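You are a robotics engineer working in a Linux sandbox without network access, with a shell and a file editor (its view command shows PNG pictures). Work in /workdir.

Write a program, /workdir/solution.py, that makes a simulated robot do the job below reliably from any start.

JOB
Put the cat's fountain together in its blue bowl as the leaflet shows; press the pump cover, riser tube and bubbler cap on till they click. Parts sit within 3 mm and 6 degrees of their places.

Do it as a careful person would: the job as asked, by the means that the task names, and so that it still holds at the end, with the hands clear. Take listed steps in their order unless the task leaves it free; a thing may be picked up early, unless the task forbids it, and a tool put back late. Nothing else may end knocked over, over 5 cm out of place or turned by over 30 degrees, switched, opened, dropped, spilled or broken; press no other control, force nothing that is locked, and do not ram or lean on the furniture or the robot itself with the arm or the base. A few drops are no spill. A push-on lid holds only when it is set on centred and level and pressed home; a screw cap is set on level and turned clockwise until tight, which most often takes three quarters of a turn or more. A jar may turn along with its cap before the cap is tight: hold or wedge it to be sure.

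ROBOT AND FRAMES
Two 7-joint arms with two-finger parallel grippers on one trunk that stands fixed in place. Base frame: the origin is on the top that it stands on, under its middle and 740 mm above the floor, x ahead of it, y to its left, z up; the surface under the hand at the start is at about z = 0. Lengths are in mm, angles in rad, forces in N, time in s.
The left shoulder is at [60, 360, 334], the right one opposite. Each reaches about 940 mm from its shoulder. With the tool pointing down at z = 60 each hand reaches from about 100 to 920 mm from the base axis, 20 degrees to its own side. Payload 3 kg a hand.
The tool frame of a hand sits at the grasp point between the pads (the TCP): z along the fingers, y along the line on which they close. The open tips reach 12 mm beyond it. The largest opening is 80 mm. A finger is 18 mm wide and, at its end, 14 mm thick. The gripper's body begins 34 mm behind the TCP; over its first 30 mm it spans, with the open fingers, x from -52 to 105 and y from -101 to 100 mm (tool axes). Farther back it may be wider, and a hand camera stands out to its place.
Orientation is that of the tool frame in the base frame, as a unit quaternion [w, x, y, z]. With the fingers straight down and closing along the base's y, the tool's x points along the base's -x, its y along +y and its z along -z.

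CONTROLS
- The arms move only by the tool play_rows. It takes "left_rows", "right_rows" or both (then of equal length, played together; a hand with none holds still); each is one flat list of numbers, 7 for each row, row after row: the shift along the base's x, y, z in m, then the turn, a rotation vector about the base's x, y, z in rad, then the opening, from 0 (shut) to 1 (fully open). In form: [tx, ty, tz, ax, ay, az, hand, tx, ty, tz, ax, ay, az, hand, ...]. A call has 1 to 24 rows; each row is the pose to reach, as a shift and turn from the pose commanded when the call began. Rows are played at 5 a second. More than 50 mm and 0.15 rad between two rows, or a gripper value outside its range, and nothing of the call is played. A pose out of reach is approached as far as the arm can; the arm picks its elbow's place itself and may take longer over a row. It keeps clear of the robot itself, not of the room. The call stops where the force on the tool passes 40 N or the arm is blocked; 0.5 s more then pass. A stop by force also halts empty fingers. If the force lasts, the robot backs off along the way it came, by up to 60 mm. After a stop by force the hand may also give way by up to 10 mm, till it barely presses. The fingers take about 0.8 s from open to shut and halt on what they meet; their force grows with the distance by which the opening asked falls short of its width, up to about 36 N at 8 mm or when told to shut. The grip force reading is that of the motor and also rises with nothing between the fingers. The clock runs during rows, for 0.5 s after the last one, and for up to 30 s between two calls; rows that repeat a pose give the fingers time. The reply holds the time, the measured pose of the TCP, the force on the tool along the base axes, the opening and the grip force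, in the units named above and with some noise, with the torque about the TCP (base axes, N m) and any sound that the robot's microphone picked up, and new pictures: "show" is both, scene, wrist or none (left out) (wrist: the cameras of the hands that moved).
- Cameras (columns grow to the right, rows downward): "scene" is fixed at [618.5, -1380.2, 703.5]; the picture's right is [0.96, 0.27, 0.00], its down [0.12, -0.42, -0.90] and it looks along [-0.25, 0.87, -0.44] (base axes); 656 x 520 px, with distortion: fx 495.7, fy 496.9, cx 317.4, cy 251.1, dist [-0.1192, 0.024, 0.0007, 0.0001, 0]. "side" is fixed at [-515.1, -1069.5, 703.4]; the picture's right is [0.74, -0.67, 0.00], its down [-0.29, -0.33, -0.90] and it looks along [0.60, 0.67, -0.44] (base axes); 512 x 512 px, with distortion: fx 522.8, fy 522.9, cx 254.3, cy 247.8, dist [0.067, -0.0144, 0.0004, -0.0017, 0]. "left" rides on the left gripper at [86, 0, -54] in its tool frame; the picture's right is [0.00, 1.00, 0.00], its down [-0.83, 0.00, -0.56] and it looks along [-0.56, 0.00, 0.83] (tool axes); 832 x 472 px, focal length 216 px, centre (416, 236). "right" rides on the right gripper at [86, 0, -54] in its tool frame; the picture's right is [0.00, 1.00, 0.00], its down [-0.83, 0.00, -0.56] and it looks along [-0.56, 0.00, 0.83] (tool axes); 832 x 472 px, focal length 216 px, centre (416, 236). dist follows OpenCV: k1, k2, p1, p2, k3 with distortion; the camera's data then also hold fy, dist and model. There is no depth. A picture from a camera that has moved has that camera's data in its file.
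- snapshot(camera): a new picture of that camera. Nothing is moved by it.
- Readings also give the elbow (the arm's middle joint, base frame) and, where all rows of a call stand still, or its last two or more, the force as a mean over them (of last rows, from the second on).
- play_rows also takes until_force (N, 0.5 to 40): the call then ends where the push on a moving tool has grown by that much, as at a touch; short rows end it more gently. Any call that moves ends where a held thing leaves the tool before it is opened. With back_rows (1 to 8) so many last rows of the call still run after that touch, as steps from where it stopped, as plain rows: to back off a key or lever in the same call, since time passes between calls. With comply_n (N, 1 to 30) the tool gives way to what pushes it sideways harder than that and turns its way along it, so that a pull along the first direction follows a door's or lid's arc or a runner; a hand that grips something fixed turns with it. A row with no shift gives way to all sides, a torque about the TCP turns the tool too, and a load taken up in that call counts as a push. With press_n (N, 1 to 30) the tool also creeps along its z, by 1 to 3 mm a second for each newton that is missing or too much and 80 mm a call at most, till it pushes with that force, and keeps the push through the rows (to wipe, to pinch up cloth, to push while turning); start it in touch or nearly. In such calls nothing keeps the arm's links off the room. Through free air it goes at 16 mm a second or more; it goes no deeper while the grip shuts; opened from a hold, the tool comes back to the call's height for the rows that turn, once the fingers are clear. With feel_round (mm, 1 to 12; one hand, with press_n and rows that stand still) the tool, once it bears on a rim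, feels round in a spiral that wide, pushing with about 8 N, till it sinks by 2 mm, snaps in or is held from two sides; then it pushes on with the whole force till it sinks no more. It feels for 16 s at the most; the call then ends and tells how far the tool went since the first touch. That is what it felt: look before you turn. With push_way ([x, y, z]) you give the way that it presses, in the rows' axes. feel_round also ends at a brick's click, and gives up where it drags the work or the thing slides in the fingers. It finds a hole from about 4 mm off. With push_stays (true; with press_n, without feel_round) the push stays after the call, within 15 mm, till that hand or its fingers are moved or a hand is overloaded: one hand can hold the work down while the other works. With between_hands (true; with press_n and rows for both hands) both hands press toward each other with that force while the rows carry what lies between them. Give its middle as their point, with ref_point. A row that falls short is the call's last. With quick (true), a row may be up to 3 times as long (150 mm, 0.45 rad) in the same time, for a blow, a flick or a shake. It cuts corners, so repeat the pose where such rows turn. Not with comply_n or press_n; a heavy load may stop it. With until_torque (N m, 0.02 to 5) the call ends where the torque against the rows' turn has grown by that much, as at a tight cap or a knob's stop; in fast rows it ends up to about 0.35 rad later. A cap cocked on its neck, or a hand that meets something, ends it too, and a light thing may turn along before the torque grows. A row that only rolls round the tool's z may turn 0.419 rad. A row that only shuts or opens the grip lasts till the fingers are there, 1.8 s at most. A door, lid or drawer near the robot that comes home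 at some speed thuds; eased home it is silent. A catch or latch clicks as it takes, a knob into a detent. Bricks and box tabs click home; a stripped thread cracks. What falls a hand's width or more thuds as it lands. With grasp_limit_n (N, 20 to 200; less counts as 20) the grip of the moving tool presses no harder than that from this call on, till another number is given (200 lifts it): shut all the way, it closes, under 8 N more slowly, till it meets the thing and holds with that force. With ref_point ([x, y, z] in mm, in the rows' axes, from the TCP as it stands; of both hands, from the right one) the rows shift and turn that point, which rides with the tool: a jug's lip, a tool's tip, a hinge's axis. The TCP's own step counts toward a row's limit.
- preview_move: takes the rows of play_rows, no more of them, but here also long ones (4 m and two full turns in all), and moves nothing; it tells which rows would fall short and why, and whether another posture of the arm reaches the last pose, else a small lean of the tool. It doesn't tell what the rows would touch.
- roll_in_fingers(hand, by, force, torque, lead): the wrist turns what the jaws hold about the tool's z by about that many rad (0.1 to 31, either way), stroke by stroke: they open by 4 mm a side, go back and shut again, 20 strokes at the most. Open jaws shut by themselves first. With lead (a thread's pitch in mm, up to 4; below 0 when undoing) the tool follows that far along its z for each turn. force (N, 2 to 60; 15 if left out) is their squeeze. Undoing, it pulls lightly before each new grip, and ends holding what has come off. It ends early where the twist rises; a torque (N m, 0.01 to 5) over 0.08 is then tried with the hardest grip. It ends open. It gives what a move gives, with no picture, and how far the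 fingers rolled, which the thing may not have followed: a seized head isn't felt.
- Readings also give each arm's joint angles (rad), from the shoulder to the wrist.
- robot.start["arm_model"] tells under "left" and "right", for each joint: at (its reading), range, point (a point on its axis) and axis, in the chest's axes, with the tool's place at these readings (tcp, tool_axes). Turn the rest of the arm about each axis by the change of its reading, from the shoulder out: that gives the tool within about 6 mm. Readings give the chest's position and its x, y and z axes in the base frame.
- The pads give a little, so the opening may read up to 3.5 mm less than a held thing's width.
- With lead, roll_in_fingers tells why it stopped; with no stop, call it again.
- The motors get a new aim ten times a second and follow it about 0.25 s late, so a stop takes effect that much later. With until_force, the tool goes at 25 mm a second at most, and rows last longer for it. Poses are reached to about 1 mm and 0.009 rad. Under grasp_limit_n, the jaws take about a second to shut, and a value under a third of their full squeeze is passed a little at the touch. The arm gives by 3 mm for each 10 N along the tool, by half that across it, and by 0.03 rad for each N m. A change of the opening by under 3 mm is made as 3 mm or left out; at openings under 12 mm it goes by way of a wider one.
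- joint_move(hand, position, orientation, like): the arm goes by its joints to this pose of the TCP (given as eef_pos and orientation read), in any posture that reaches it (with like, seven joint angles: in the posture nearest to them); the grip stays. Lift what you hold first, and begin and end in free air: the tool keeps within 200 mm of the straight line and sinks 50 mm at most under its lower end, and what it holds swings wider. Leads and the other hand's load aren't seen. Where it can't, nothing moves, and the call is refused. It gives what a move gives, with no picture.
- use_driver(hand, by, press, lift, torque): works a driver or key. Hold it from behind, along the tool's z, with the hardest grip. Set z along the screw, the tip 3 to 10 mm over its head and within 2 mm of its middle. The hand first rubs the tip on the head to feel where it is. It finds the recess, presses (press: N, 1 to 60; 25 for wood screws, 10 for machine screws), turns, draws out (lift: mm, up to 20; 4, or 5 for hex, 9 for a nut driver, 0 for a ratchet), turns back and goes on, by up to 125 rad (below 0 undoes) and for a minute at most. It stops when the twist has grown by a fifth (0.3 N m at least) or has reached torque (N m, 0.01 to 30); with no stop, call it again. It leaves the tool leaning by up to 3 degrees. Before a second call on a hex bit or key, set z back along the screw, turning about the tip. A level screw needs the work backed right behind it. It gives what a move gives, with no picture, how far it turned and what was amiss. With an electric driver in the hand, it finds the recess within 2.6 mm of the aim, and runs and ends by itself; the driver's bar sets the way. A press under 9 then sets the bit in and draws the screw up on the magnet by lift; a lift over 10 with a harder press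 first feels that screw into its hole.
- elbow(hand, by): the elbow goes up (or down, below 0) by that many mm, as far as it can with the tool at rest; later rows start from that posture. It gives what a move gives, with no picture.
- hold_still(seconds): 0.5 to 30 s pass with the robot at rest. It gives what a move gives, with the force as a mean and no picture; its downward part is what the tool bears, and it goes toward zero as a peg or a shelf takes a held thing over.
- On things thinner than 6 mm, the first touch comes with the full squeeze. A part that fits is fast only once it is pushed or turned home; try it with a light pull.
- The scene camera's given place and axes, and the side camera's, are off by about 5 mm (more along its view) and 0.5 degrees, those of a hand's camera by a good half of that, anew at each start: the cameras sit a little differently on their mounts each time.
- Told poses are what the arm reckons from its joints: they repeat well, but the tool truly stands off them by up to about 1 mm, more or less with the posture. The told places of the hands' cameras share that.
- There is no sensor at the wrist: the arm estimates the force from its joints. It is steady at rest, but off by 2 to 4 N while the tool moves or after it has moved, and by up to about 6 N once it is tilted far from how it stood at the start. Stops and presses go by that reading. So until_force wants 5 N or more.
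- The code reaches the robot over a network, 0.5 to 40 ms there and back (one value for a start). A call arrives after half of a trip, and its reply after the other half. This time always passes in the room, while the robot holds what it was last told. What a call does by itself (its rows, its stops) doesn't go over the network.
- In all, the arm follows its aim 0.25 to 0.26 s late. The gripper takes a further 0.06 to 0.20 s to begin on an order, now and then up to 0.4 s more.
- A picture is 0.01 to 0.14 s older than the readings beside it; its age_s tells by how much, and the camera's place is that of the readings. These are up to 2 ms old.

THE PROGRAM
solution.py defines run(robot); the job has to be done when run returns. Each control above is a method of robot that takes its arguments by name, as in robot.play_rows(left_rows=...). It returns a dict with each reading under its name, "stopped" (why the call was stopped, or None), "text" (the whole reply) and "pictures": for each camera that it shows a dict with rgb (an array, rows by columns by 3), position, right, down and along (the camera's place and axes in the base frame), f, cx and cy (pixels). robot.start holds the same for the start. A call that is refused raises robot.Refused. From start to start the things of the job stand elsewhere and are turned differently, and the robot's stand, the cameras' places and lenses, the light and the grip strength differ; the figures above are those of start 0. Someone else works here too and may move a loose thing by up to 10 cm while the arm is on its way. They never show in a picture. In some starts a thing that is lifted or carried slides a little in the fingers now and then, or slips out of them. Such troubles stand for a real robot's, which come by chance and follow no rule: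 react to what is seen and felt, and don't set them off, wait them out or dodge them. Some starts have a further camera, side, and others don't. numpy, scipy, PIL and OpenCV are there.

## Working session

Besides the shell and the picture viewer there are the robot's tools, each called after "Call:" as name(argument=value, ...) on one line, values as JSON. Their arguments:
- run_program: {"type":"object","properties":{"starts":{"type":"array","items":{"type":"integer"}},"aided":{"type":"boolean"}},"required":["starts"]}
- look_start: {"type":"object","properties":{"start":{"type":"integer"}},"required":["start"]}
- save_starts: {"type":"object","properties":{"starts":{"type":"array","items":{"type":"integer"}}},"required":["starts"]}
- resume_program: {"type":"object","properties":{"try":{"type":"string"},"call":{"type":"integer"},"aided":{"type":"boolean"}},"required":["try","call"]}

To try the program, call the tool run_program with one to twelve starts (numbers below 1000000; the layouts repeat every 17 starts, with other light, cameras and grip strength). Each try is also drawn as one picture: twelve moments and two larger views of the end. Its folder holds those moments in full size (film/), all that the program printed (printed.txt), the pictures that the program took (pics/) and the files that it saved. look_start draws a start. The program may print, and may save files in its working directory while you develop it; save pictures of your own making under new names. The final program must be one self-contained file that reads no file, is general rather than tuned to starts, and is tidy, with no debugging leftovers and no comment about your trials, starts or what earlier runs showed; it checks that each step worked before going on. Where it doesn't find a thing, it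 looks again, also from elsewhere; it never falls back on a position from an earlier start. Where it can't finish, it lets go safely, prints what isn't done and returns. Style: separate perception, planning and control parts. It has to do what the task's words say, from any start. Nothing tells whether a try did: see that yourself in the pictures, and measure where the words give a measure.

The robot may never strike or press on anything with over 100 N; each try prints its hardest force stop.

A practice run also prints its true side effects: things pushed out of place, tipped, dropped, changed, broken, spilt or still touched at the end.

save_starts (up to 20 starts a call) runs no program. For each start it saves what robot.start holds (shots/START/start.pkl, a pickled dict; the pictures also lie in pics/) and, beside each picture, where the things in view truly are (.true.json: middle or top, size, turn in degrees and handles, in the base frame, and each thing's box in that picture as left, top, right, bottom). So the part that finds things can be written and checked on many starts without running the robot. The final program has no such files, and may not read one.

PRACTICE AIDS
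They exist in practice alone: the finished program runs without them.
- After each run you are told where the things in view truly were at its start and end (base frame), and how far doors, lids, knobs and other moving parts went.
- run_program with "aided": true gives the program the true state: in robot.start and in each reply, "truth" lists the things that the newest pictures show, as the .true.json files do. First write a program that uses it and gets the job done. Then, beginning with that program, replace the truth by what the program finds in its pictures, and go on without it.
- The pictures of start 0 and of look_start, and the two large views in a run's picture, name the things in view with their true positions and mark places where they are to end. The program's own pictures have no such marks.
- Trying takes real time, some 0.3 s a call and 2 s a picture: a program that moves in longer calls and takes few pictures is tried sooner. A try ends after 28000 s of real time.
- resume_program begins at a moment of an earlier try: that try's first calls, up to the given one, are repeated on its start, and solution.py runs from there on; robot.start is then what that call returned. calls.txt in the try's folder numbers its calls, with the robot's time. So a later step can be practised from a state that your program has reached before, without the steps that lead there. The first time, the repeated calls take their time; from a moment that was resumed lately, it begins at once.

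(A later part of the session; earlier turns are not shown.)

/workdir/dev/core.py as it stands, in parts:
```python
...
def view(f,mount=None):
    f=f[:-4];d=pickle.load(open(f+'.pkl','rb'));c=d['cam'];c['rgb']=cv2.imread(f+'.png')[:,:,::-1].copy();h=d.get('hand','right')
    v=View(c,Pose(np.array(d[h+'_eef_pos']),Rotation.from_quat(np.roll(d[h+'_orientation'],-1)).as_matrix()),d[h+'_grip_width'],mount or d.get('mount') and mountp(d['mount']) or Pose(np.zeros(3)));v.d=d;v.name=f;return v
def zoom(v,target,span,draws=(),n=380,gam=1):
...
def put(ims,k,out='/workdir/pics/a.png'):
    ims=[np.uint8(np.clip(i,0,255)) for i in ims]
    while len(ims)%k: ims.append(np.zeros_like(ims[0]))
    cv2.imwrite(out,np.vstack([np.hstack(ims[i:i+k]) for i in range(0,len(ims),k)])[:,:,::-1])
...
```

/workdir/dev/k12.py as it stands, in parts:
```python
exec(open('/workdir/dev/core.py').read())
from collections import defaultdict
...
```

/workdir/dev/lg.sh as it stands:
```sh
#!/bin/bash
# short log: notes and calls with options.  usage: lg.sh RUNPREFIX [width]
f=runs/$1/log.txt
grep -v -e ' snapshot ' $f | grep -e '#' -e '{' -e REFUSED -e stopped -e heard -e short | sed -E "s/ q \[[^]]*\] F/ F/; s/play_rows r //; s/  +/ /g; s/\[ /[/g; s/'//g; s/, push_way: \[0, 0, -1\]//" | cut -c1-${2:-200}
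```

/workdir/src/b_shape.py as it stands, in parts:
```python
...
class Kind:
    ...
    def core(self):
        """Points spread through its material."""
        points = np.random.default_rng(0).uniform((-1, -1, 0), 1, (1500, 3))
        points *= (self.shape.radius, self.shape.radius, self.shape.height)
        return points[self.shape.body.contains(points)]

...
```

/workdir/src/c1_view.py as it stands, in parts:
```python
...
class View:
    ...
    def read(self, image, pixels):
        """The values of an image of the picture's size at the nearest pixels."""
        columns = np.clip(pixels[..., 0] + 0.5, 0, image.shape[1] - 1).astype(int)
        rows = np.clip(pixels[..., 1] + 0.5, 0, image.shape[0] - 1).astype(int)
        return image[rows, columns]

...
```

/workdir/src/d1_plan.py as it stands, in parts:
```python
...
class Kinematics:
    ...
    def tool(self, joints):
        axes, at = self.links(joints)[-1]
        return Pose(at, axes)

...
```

```bash
cd /workdir; bash dev/lg.sh 050_start444 230 | awk '/=====.*disc/{f=1} /=====.*cup/{f=0} f' | grep -v '# route' | head -64; grep -h -e making_room -e slide_bowl runs/050_start445/log.txt | cut -c1-160
```

```text
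 # fitting ===== disc [396. -162.9 0. ] tilt0.0 s0.78 lean -47 h -60 -60 roll 0 put [319. -394. 54.] q [2.57 -0.52 -2.35 2.55 0.73 0.64 0.56] [2.33 -0.14 -2.54 2.51 0.55 1.17 0.46]
 # confirm disc [396.2 -162.8 0.2] tilt0.0 s0.78 
257 t 384.8 [396.4, -162.9, 21.9] F [-0.2, -0.1, 0.5] w 40.3 0.1 {until_force: 10} 
258 t 385.7 [396.6, -163.4, 21.8] F [1.1, -0.2, -0.1] w 27.3 41.4 {grasp_limit_n: 40} 
 # watch_held disc in grip [-1.06 0.17 0.59] [0.14 -0.03] s0.68 0.67
 # aim [312.4 -394.8 54.1] | bowl [316.5 -394.5 0.3] tilt0.0 s0.27; bowl [311.8 -395.1 0.1] tilt0.0 s0.41; tube [313.8 -394.7 43.1] tilt0.0 s0.47
263 t 395.4 [312.5, -395.5, 134.8] F [-0.4, 1.1, 0.0] w 27.3 40.4 {until_force: 10} 
 # watch_held disc in grip [-0.98 0.15 0.74] [0.16 -0.01] s0.67 0.68
 # aim [312.4 -394.8 54. ] | tube [313.3 -394. 43. ] tilt0.0 s0.42
266 t 397.9 [313.2, -394.9, 123.1] F [-0.3, 2.2, -0.7] w 27.3 40.9 {until_force: 15} stopped in row 5 (right hand): the force on the tool changed by as much as was asked; the 
 # watch_held disc in grip [-1.05 0.18 0.6 ] [0.29 -0.14] s0.70 0.70
 # aim [312.4 -394.8 54. ] | tube [313.3 -394. 43. ] tilt0.0 s0.44
270 t 401.4 [313.2, -396.2, 124.0] F [2.4, 0.1, -0.9] w 27.3 41.4 {until_force: 15} stopped in row 5 (right hand): the force on the tool changed by as much as was asked; the 
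 # watch_held disc in grip [-1.03 0.24 0.48] [0.17 -0.2 ] s0.68 0.70
 # aim [312.4 -394.8 54. ] | tube [313.4 -393.9 43. ] tilt0.0 s0.49
274 t 404.9 [313.8, -397.1, 124.1] F [1.9, 0.2, 1.8] w 27.3 41.2 {until_force: 15} stopped in row 5 (right hand): the force on the tool changed by as much as was asked; the 
 # watch_held disc in grip [-1.02 0.49 0.48] [0.24 -0.27] s0.68 0.68
 # aim [312.4 -394.8 54. ] | tube [313.1 -394.2 43. ] tilt0.0 s0.28
278 t 408.3 [312.6, -394.5, 124.0] F [0.4, -0.3, 0.6] w 27.3 41.0 {until_force: 15} stopped in row 5 (right hand): the force on the tool changed by as much as was asked; the 
 # watch_held disc in grip [-1.07 0.25 0.87] [0.21 -0.2 ] s0.66 0.65
 # aim [312.4 -394.8 54. ] | tube [312.4 -394.2 43. ] tilt0.0 s0.31
282 t 415.5 [314.5, -395.2, 76.6] F [1.6, 0.9, -1.5] w 27.3 41.2 {until_force: 15} stopped in row 22 (right hand): the force on the tool changed by as much as was asked; the 
 # !!!!! TROUBLE it does not sit in its place | last: bowl [316.5 -391.3 -2.2] tilt0.0 s0.38; bowl [317.7 -388.5 -0.2] tilt0.0 s0.54
288 t 424.8 [314.0, -441.2, 221.4] F [-2.0, 0.6, 0.0] w 36.3 0.0 {until_force: 15} 
 # inventory disc [314.9 -390.1 56.2] tilt0.6 s0.85; cup [254.5 -111.5 0. ] tilt0.0 s0.85; cap [184. -712.7 0. ] tilt0.0 s0.84; stand [157. -457.9 0. ] tilt0.0 s0.73
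 # fitting ===== disc [314.9 -390.1 56.2] tilt0.6 s0.85 lean -47 h -60 -60 roll 1 put [318. -388. 54.] q [1.7 0.11 -2.1 2.73 0.56 1.27 0.2 ] [2.11 -0.17 -2.31 2.52 0.52 1.14 0.49]
 # confirm disc [314.6 -393.8 56.1] tilt0.6 s0.67 
305 t 449.5 [314.4, -393.4, 78.5] F [0.4, 1.2, 0.2] w 40.0 0.1 {until_force: 10} 
306 t 450.4 [314.4, -393.4, 78.4] F [0.6, 1.2, 0.3] w 27.1 40.5 {grasp_limit_n: 40} 
 # watch_held disc in grip [0.32 -0.09 -0.83] [-1.1 0.16] s0.71 0.71
 # aim [314. -394.3 54. ] | bowl [317.1 -388.5 -0.1] tilt0.0 s0.26; bowl [311.7 -394.8 0. ] tilt0.0 s0.39; tube [314. -394.3 43. ] tilt0.0 s0.70
311 t 460.7 [313.3, -395.2, 136.4] F [0.4, 1.0, -1.5] w 27.1 41.0 {until_force: 10} 
 # watch_held disc in grip [0.49 0.21 -0.67] [-0.98 0.19] s0.72 0.72
 # aim [314. -394.3 54. ] | tube [314.3 -394. 43. ] tilt0.0 s0.46
314 t 466.8 [313.9, -394.8, 78.6] F [0.9, 0.4, 0.6] w 27.1 40.9 {until_force: 15} stopped in row 22 (right hand): the force on the tool changed by as much as was asked; the 
 # !!!!! TROUBLE it does not sit in its place | last: bowl [316.1 -392.6 -2.5] tilt0.0 s0.39; bowl [314.8 -387.9 -0.6] tilt0.0 s0.52
320 t 475.6 [313.9, -442.9, 221.0] F [-1.0, 0.2, -1.1] w 36.1 0.1 {until_force: 15} 
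 # inventory disc [315.4 -391.1 56.4] tilt0.5 s0.84; cup [254.5 -111.5 0. ] tilt0.0 s0.85; cap [184. -712.7 0. ] tilt0.0 s0.84; stand [157. -457.9 0. ] tilt0.0 s0.73
 # fitting ===== disc [315.4 -391.1 56.4] tilt0.5 s0.84 lean -47 h -29 -60 roll 1 put [317. -387. 54.] q [1.92 -0.03 -2.18 2.64 0.18 1.3 0.13] [2.09 -0.16 -2.3 2.53 0.53 1.14 0.49]
 # confirm disc [314.5 -395.1 56.3] tilt0.5 s0.65 
337 t 499.7 [314.2, -394.2, 78.7] F [-0.3, 0.4, 1.2] w 39.6 0.0 {until_force: 10} 
338 t 500.6 [314.2, -394.2, 78.8] F [-0.2, 0.5, 1.3] w 27.1 41.2 {grasp_limit_n: 40} 
 # watch_held disc in grip [0.28 -0.22 -0.94] [-0.35 0.62] s0.66 0.65
 # aim [314.3 -394.5 54.2] | bowl [313.8 -388.5 -0.3] tilt0.0 s0.27; bowl [311.3 -394.6 0.2] tilt0.0 s0.36; tube [314.3 -394.5 43.2] tilt0.0 s0.72
343 t 510.9 [314.2, -394.0, 136.4] F [2.0, 0.9, -0.2] w 27.1 40.5 {until_force: 10} 
 # watch_held disc in grip [-0. -0.28 -1.1 ] [-0.08 0.82] s0.71 0.71
 # aim [314.3 -394.5 54. ] | tube [314.4 -394.6 43. ] tilt0.0 s0.45
346 t 516.8 [314.4, -394.7, 78.8] F [-1.2, 2.1, 7.7] w 27.1 40.5 {until_force: 15} 
 # !!!!! TROUBLE it does not sit in its place | last: bowl [316.7 -394.3 -0.7] tilt0.0 s0.48; bowl [316.7 -392.9 -0.5] tilt0.0 s0.53
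352 t 523.7 [371.1, -427.5, 213.8] F [-1.3, 0.1, -0.1] w 36.1 0.1 {until_force: 15} 
 # inventory disc [315. -394.4 55.8] tilt0.3 s0.71; cup [254.5 -111.5 0. ] tilt0.0 s0.85; cap [184. -712.7 0. ] tilt0.0 s0.84; stand [157. -457.9 0. ] tilt0.0 s0.73
 # fitting ===== disc [315. -394.4 55.8] tilt0.3 s0.71 lean -47 h -60 -60 roll 0 put [320. -394. 54.] q [2.07 0.08 -2.49 2.74 0.51 1.24 0.24] [1.94 -0.21 -2.16 2.52 0.46 1.13 0.53]
 # confirm disc [315. -394.2 55.8] tilt0.3 s0.84 
368 t 545.2 [314.6, -394.6, 77.8] F [1.3, 1.7, -0.8] w 40.0 0.1 {until_force: 10} 
369 t 546.6 [314.6, -394.7, 77.8] F [1.3, 1.6, -0.6] w 27.3 40.9 {grasp_limit_n: 40} 
 # watch_held disc in grip [0.19 0.18 -0.24] [-0.1 0.35] s0.66 0.66
 # aim [315.8 -393.8 54.2] | bowl [314.2 -393.6 0.2] tilt0.0 s0.49; bowl [311.8 -394.9 0.5] tilt0.0 s0.37; tube [315.8 -393.8 43.3] tilt0.0 s0.55
374 t 556.8 [314.6, -393.7, 135.0] F [2.5, 0.0, 0.0] w 27.3 40.9 {until_force: 10} 
 # watch_held disc in grip [-0.02 0.11 -0.17] [-0.09 0.29] s0.69 0.67
 # aim [315.7 -394.1 54. ] | tube [315.7 -394.1 43. ] tilt0.0 s0.58
377 t 563.1 [315.7, -394.7, 77.9] F [1.1, -0.1, 0.5] w 27.3 40.8 {until_force: 15} stopped in row 22 (right hand): the force on the tool changed by as much as was asked; the 
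 # check_seated disc [316.2 -394.1 55.9] tilt0.2 s0.81; disc [316.2 -394.1 55.9] tilt0.2 s0.80 
   # making_room [ 34.64 -20.     0.  ]
34 snapshot s034_slide_bowl_motor
38 snapshot s038_slide_bowl_motor
   # slide_bowl bowl [ 315.3 -367.8   -0.1] tilt0.0 s0.68; bowl [ 315.3 -367.8   -0.1] tilt0.0 s0.68 14s
127 snapshot s127_slide_bowl_impeller
131 snapshot s131_slide_bowl_impeller
   # slide_bowl bowl [ 296.  -355.9   -0.2] tilt0.0 s0.26; bowl [ 292.9 -354.    -0.2] tilt0.0 s0.63 9s
```

```bash
cd /workdir; for x in "443 32[6-9]\|33[0-1]" "449 31[4-9]\|320"; do set -- $x; grep "^\($2\) " runs/050_start$1/log.txt | sed -E 's/  +/ /g' | cut -c1-210; echo; done; ls runs/050_start444 | grep -E '^s(26|28|31)[0-9].*png'; cat > dev/v8.py <<'E'
exec(open('/workdir/dev/core.py').read())
ims=[]
for r,ns,c in (('443',(325,331,333),(311,-350,95)),('449',(313,320,322),(310,-350,95))):
  for f in sorted(glob.glob('/workdir/runs/050_start%s/s3*.png'%r)):
    if int(f.split('/')[-1][1:4]) in range(ns[0],ns[2]+3):
        v=view(f);print(f,v.tool.at)
        ims.append(zoom(v,c,200,n=420))
put(ims,3)
E
python3 dev/v8.py
```

```text
326 play_rows r t 483.8 [310.3, -350.3, 130.3] q [-1.74, -0.22, 1.63, 2.68, -2.66, -0.48, -0.28] F [0.2, -1.1, 0.2] w 22.6 26.7 
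327 play_rows r t 485.9 [311.5, -349.5, 121.0] q [-1.86, -0.26, 1.72, 2.69, -2.56, -0.48, -0.39] F [-1.4, -0.6, 8.9] w 22.6 27.3 {'until_force': 15} 
328 play_rows r t 488.0 [312.0, -349.8, 119.7] q [-1.87, -0.26, 1.74, 2.69, -2.56, -0.48, -0.4] F [-2.9, -0.5, 15.8] w 22.8 26.5 {'press_n': 17, 'push_way': [0, 0, -1]} ['heard: snap']
329 play_rows r t 490.4 [311.8, -350.0, 119.9] q [-1.87, -0.26, 1.73, 2.69, -2.56, -0.48, -0.4] F [-1.5, 0.0, -0.8] w 31.7 0.1 
330 play_rows r t 491.5 [311.2, -349.5, 140.7] q [-1.63, -0.25, 1.51, 2.68, -2.64, -0.53, -0.31] F [-1.6, -0.3, -0.9] w 31.7 0.0 
331 snapshot s331_check_seated_cap

314 play_rows r t 461.1 [309.3, -350.7, 130.2] q [-1.31, 0.22, 1.5, 2.68, 2.66, -0.49, 0.63] F [0.1, -0.6, 1.5] w 22.3 43.6 
315 play_rows r t 463.3 [311.3, -350.5, 120.8] q [-1.18, 0.24, 1.38, 2.68, 2.6, -0.48, 0.7] F [-0.6, 1.2, 11.1] w 22.3 42.7 {'until_force': 15} 
316 play_rows r t 465.4 [311.4, -350.5, 120.7] q [-1.18, 0.24, 1.38, 2.68, 2.6, -0.48, 0.7] F [0.4, 1.1, 15.6] w 22.3 43.1 {'press_n': 17, 'push_way': [0, 0, -1]} 
317 play_rows r t 467.6 [311.9, -350.0, 119.4] q [-1.17, 0.24, 1.37, 2.68, 2.59, -0.47, 0.7] F [-0.7, 0.8, 22.6] w 22.3 43.1 {'press_n': 23, 'push_way': [0, 0, -1]} ['heard: snap']
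318 play_rows r t 469.3 [311.9, -350.0, 119.6] q [-1.17, 0.24, 1.38, 2.68, 2.6, -0.47, 0.7] F [0.3, 0.0, 1.5] w 32.4 0.0 
319 play_rows r t 470.5 [310.7, -350.7, 139.9] q [-1.42, 0.24, 1.62, 2.68, 2.64, -0.53, 0.65] F [0.7, -0.4, 0.5] w 32.4 0.0 
320 snapshot s320_check_seated_cap

s262_aim_disc.png
s264_aim_disc.png
s268_aim_disc.png
s280_aim_disc.png
s285_check_seated_disc.png
s287_<lambda>_disc.png
s310_aim_disc.png
s312_aim_disc.png
s317_check_seated_disc.png
s319_<lambda>_disc.png
/workdir/runs/050_start443/s325_aim_cap.png [ 310.5 -350.5  136.6]
/workdir/runs/050_start443/s331_check_seated_cap.png [ 311.2 -349.5  140.7]
/workdir/runs/050_start443/s335_<lambda>_cap.png [ 329.  -288.7  168.6]
/workdir/runs/050_start449/s313_aim_cap.png [ 310.9 -351.2  136.1]
/workdir/runs/050_start449/s320_check_seated_cap.png [ 310.7 -350.7  139.9]
/workdir/runs/050_start449/s323_<lambda>_cap.png [ 327.9 -411.9  168.5]
```

View /workdir/pics/a.png

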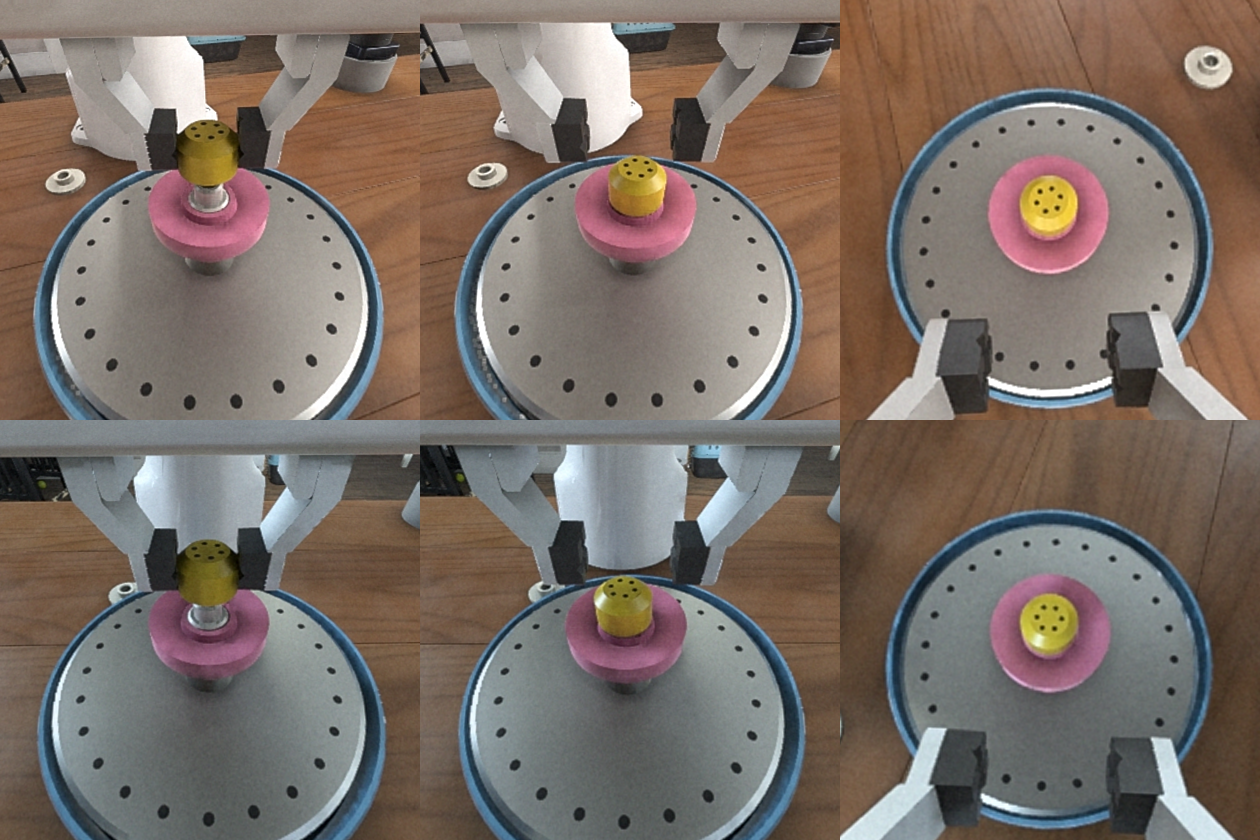

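```bash
cd /workdir; cat > dev/v8.py <<'E'
exec(open('/workdir/dev/core.py').read())
ims=[]
for f in sorted(glob.glob('/workdir/runs/050_start444/s[23]*.png')):
    if int(f.split('/')[-1][1:4]) in (262,285,287,310,373,380):
        v=view(f);print(f,v.tool.at)
        ims.append(zoom(v,(315,-394,55),215,n=440))
put(ims,3)
E
python3 dev/v8.py; bash dev/lg.sh 050_start444 200 | awk '/=====.*cup/{f=1} f' | grep -v '# route' | grep -e aim -e check -e press -e 'force: 15' | head -14;  grep '# check_seated' runs/050_start444/log.txt | cut -c1-140
```

```text
/workdir/runs/050_start444/s262_aim_disc.png [ 414.4 -339.7  144.2]
/workdir/runs/050_start444/s285_check_seated_disc.png [ 314.4 -395.2  144.3]
/workdir/runs/050_start444/s287_<lambda>_disc.png [ 314.3 -441.4  210.6]
/workdir/runs/050_start444/s310_aim_disc.png [ 414.5 -332.9  143.8]
/workdir/runs/050_start444/s373_aim_disc.png [ 415.2 -339.4  144.5]
/workdir/runs/050_start444/s380_check_seated_disc.png [ 316.3 -394.   146.1]
 # aim [318.1 -393.8 76.1] | bowl [315.3 -394.2 -0.4] tilt0.0 s0.44; bowl [317.8 -393.7 0.1] tilt0.0 s0.74; disc [318.1 -393.8 54.1] tilt0.0 s0.80
 # aim [318.3 -393.4 76. ] | bowl [318. -393.3 0. ] tilt0.0 s0.77; bowl [318. -393.3 0. ] tilt0.0 s0.77; disc [318.3 -393.4 54.1] tilt0.0 s0.79
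400 t 595.3 [317.9, -393.8, 98.7] F [-1.5, 0.5, 5.2] w 51.7 38.0 {until_force: 15} 
 # check_seated cup [317.9 -393.7 75.6] tilt0.5 s0.77; cup [317.9 -393.7 75.5] tilt0.5 s0.77 
 # aim [318.5 -394.1 105.2] | bowl [318.1 -393.7 0.2] tilt0.0 s0.72; bowl [318.1 -393.7 0.2] tilt0.0 s0.72; cup [318.5 -394.1 76.1] tilt0.0 s0.78
 # aim [318.2 -393.9 105.2] | bowl [317.7 -393.5 0.2] tilt0.0 s0.76; bowl [317.7 -393.5 0.2] tilt0.0 s0.76; cup [318.2 -393.9 76.1] tilt0.0 s0.72
423 t 621.1 [319.5, -393.7, 118.3] F [-1.5, 0.4, 7.5] w 22.9 41.1 {until_force: 15} 
424 t 623.3 [319.7, -393.6, 117.0] F [-2.2, -0.4, 19.2] w 22.9 41.2 {press_n: 17} [heard: snap]
 # check_seated cap [318.4 -393.7 105.1] tilt0.4 s0.86; cap [318.4 -393.7 105.1] tilt0.5 s0.85 
428 t 627.5 [319.2, -393.3, 147.0] F [-0.5, -0.6, -0.9] w 31.9 0.1 {until_force: 15} 
   # check_seated motor [ 318.1 -392.9    6. ] tilt0.1 s0.64; motor [ 318.1 -392.9    6. ] tilt0.1 s0.64 
   # check_seated impel [ 319.6 -393.4   13.2] tilt0.8 s0.44; impel [ 322.8 -393.4   17.4] tilt0.6 s0.49 
   # check_seated cover [ 318.2 -393.3   24. ] tilt0.2 s0.86; cover [ 318.3 -393.3   24. ] tilt0.2 s0.86 
   # check_seated sleev [ 318.5 -394.2    5.7] tilt0.1 s0.85; sleev [ 318.5 -394.2    5.7] tilt0.1 s0.86 
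   # check_seated tube [ 318.6 -393.2   43.2] tilt0.2 s0.87; tube [ 318.6 -393.2   43.3] tilt0.2 s0.85 
   # check_seated holde [ 315.3 -394.3   36.8] tilt0.1 s0.74; holde [ 315.2 -394.3   36.8] tilt0.1 s0.73 
   # check_seated cartr [ 318.  -336.4   38.5] tilt0.5 s0.88; cartr [ 318.  -336.4   38.5] tilt0.5 s0.88 
   # check_seated cartr [ 318.7 -449.    38.4] tilt0.9 s0.82; cartr [ 318.7 -449.    38.4] tilt0.9 s0.82 
   # check_seated disc [ 316.2 -394.1   55.9] tilt0.2 s0.81; disc [ 316.2 -394.1   55.9] tilt0.2 s0.80 
   # check_seated cup [ 317.9 -393.7   75.6] tilt0.5 s0.77; cup [ 317.9 -393.7   75.5] tilt0.5 s0.77 
   # check_seated cap [ 318.4 -393.7  105.1] tilt0.4 s0.86; cap [ 318.4 -393.7  105.1] tilt0.5 s0.85 
```

View /workdir/pics/a.png

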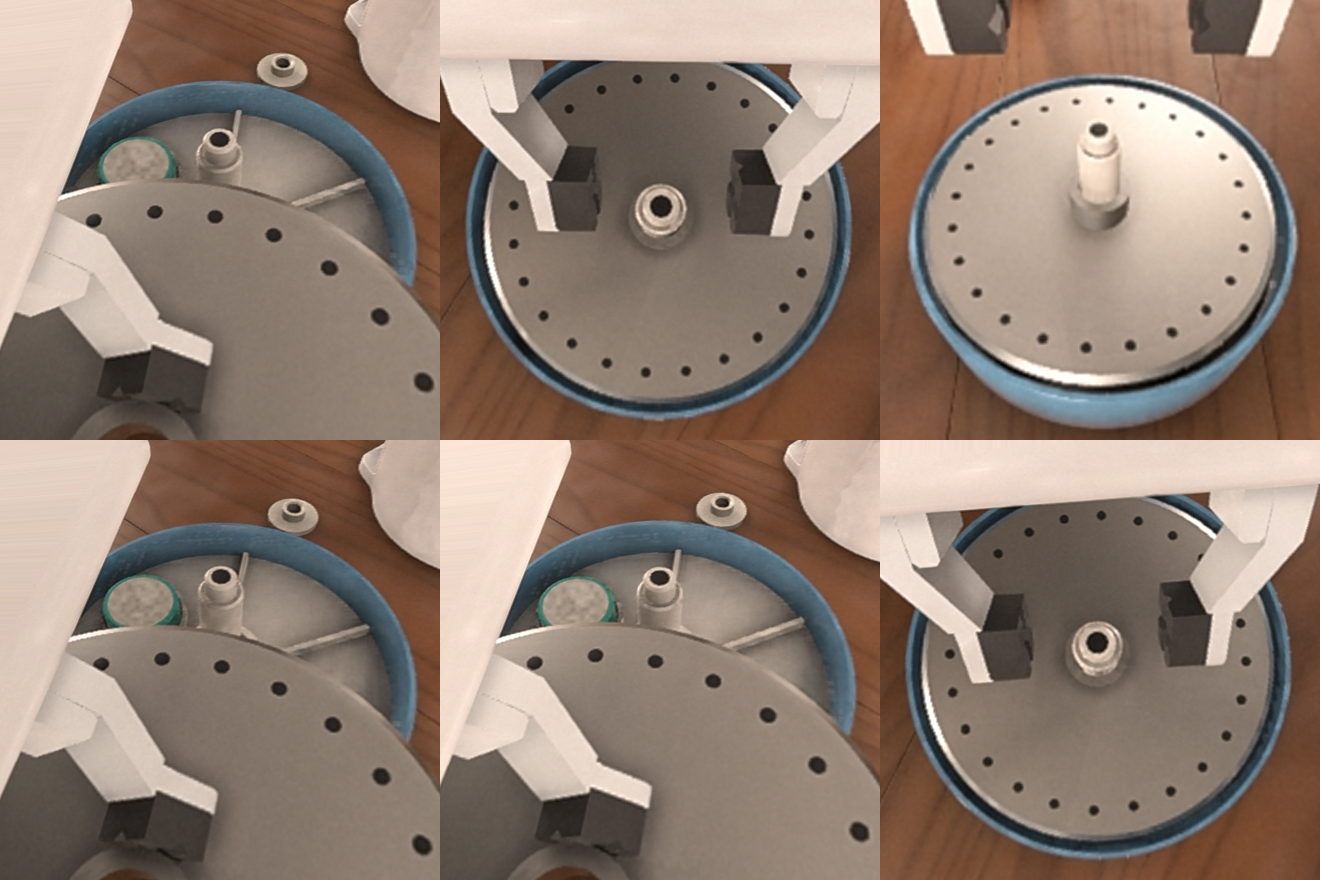

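```bash
cd /workdir; grep -h '# calibrate' runs/050_*/log.txt | cut -c1-140; grep -v '# route' runs/050_start444/log.txt | sed -n 1,45p | sed -E 's/  +/ /g; s/ F \[.*//' | cut -c1-150 | grep -A1 -B1 -e snapshot -e '#' | grep -v '^--' | tail -22
```

```text
   # calibrate [-0.67  1.48 -1.49  0.02 -0.16 -0.39] bowl [ 330.8 -343.8    0. ] tilt0.0 s0.71
   # calibrate [-0.24 -0.29 -4.33 -0.56 -0.21  0.22] bowl [ 311.5 -350.7    0. ] tilt0.0 s0.58
   # calibrate [-0.86 -3.38 -0.03  0.08 -0.12 -0.09] bowl [ 295.  -346.6    0. ] tilt0.0 s0.75
   # calibrate [ 0.56 -3.27 -0.72  0.29 -0.35 -0.35] bowl [ 310.7 -350.4    0. ] tilt0.0 s0.71
   # calibrate [ 0.68  0.44  0.06  0.07 -0.33  0.41] bowl [ 317.9 -393.5    0. ] tilt0.0 s0.68
   # calibrate [ 1.25  0.46 -2.23 -0.1   0.23 -0.09] bowl [ 282.5 -347.9    0. ] tilt0.0 s0.71
   # calibrate [-0.29  0.27  2.54 -0.28  0.43 -0.02] bowl [ 309.4 -349.9    0. ] tilt0.0 s0.64
   # calibrate [ 2.25  0.47  0.05 -0.27  0.1   0.19] bowl [ 309.2 -349.1    0. ] tilt0.0 s0.55
   # calibrate [2.42 0.35 5.24 0.55 0.39 0.29] bowl [ 311.  -348.9    0. ] tilt0.0 s0.56
   # calibrate [ 0.35 -0.69  1.47 -0.    0.05  0.01] bowl [ 310.4 -349.1    0. ] tilt0.0 s0.67
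   # calibrate [ 1.35 -3.65 -2.79  0.29 -0.08 -0.2 ] bowl [ 310.  -449.9    0. ] tilt0.0 s0.61
17 joint_move r t 22.9 [315.5, -393.1, 95.7] q [-0.92, 0.23, 0.94, 2.66, 2.64, -0.39, -0.8]
18 snapshot s018_look_from_motor
19 joint_move r t 27.4 [315.4, -393.8, 95.8] q [-0.82, 0.21, 0.8, 2.64, 2.74, -0.38, 1.87]
20 snapshot s020_look_from_motor
21 joint_move r t 30.2 [374.8, -401.3, 95.5] q [-0.64, 0.33, 0.62, 2.44, 2.72, -0.47, 0.47]
22 snapshot s022_look_from_motor
 # calibrate [ 0.68 0.44 0.06 0.07 -0.33 0.41] bowl [ 317.9 -393.5 0. ] tilt0.0 s0.68
 # inventory holde [ 374.3 -611.2 0. ] tilt0.0 s0.83; disc [ 396. -162.9 0. ] tilt0.0 s0.78; cup [ 254.5 -111.5 0. ] tilt0.0 s0.85; tube [ 230.9 -708.
 # fitting ===== motor [ 181.4 -271. 0. ] tilt0.0 s0.70 None
23 joint_move r t 41.5 [286.2, -223.4, 173.9] q [-0.12, -0.16, 1.05, 2.71, 2.7, -0.51, -3.09]
24 joint_move r t 42.9 [183.9, -259.8, 98.2] q [0.26, 0.16, 0.72, 2.82, 2.73, -0.47, -3.08]
25 snapshot s025_stage_motor
 # confirm motor [ 181.9 -270.3 -0.1] tilt0.0 s0.65 
26 joint_move r t 44.3 [236.5, -217.4, 134.9] q [0.27, 0.01, 0.74, 2.74, 2.7, -0.5, -3.0]
29 joint_move r t 51.0 [341.4, -482.2, 161.0] q [-0.44, 0.1, -0.26, 2.52, 0.5, 1.41, 0.28]
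30 snapshot s030_stage_motor
 # staging lean -45 h 81 90 roll 0 put [ 207. -270. 0.] q [ 0.93 -0.07 0.06 2.97 -0.34 1.01 -0.12] [ 1.36 -0.02 -0.46 2.99 -0.59 0.93 -0.12]
31 play_rows r t 52.6 [341.3, -482.2, 160.9] q [-0.44, 0.1, -0.26, 2.52, 0.5, 1.41, 0.28]
37 joint_move r t 64.9 [206.5, -270.7, 78.0] q [0.87, -0.02, 0.04, 3.0, -0.58, 0.92, -0.12]
38 snapshot s038_set_down_motor
 # watch_held motor in grip [-5.2 -0.21 0.8 ] [-0.21 -0.79] s0.23 0.81
39 play_rows r t 67.2 [206.7, -264.7, 37.6] q [0.86, 0.19, 0.03, 2.93, -0.68, 0.8, -0.0]
```

```bash
cd /workdir && ls && wc -l src/*.py
```

```text
build.py
dev
kin.py
kin2.py
old
pics
runs
shots
solution.py
src
start0
tools_truth.py
   118 src/a_head.py
   323 src/b_shape.py
   136 src/c1_view.py
   231 src/c2_fit.py
   145 src/c3_survey.py
   320 src/d1_plan.py
   293 src/d2_handling.py
   136 src/e_control.py
   444 src/f_job.py
  2146 total
```

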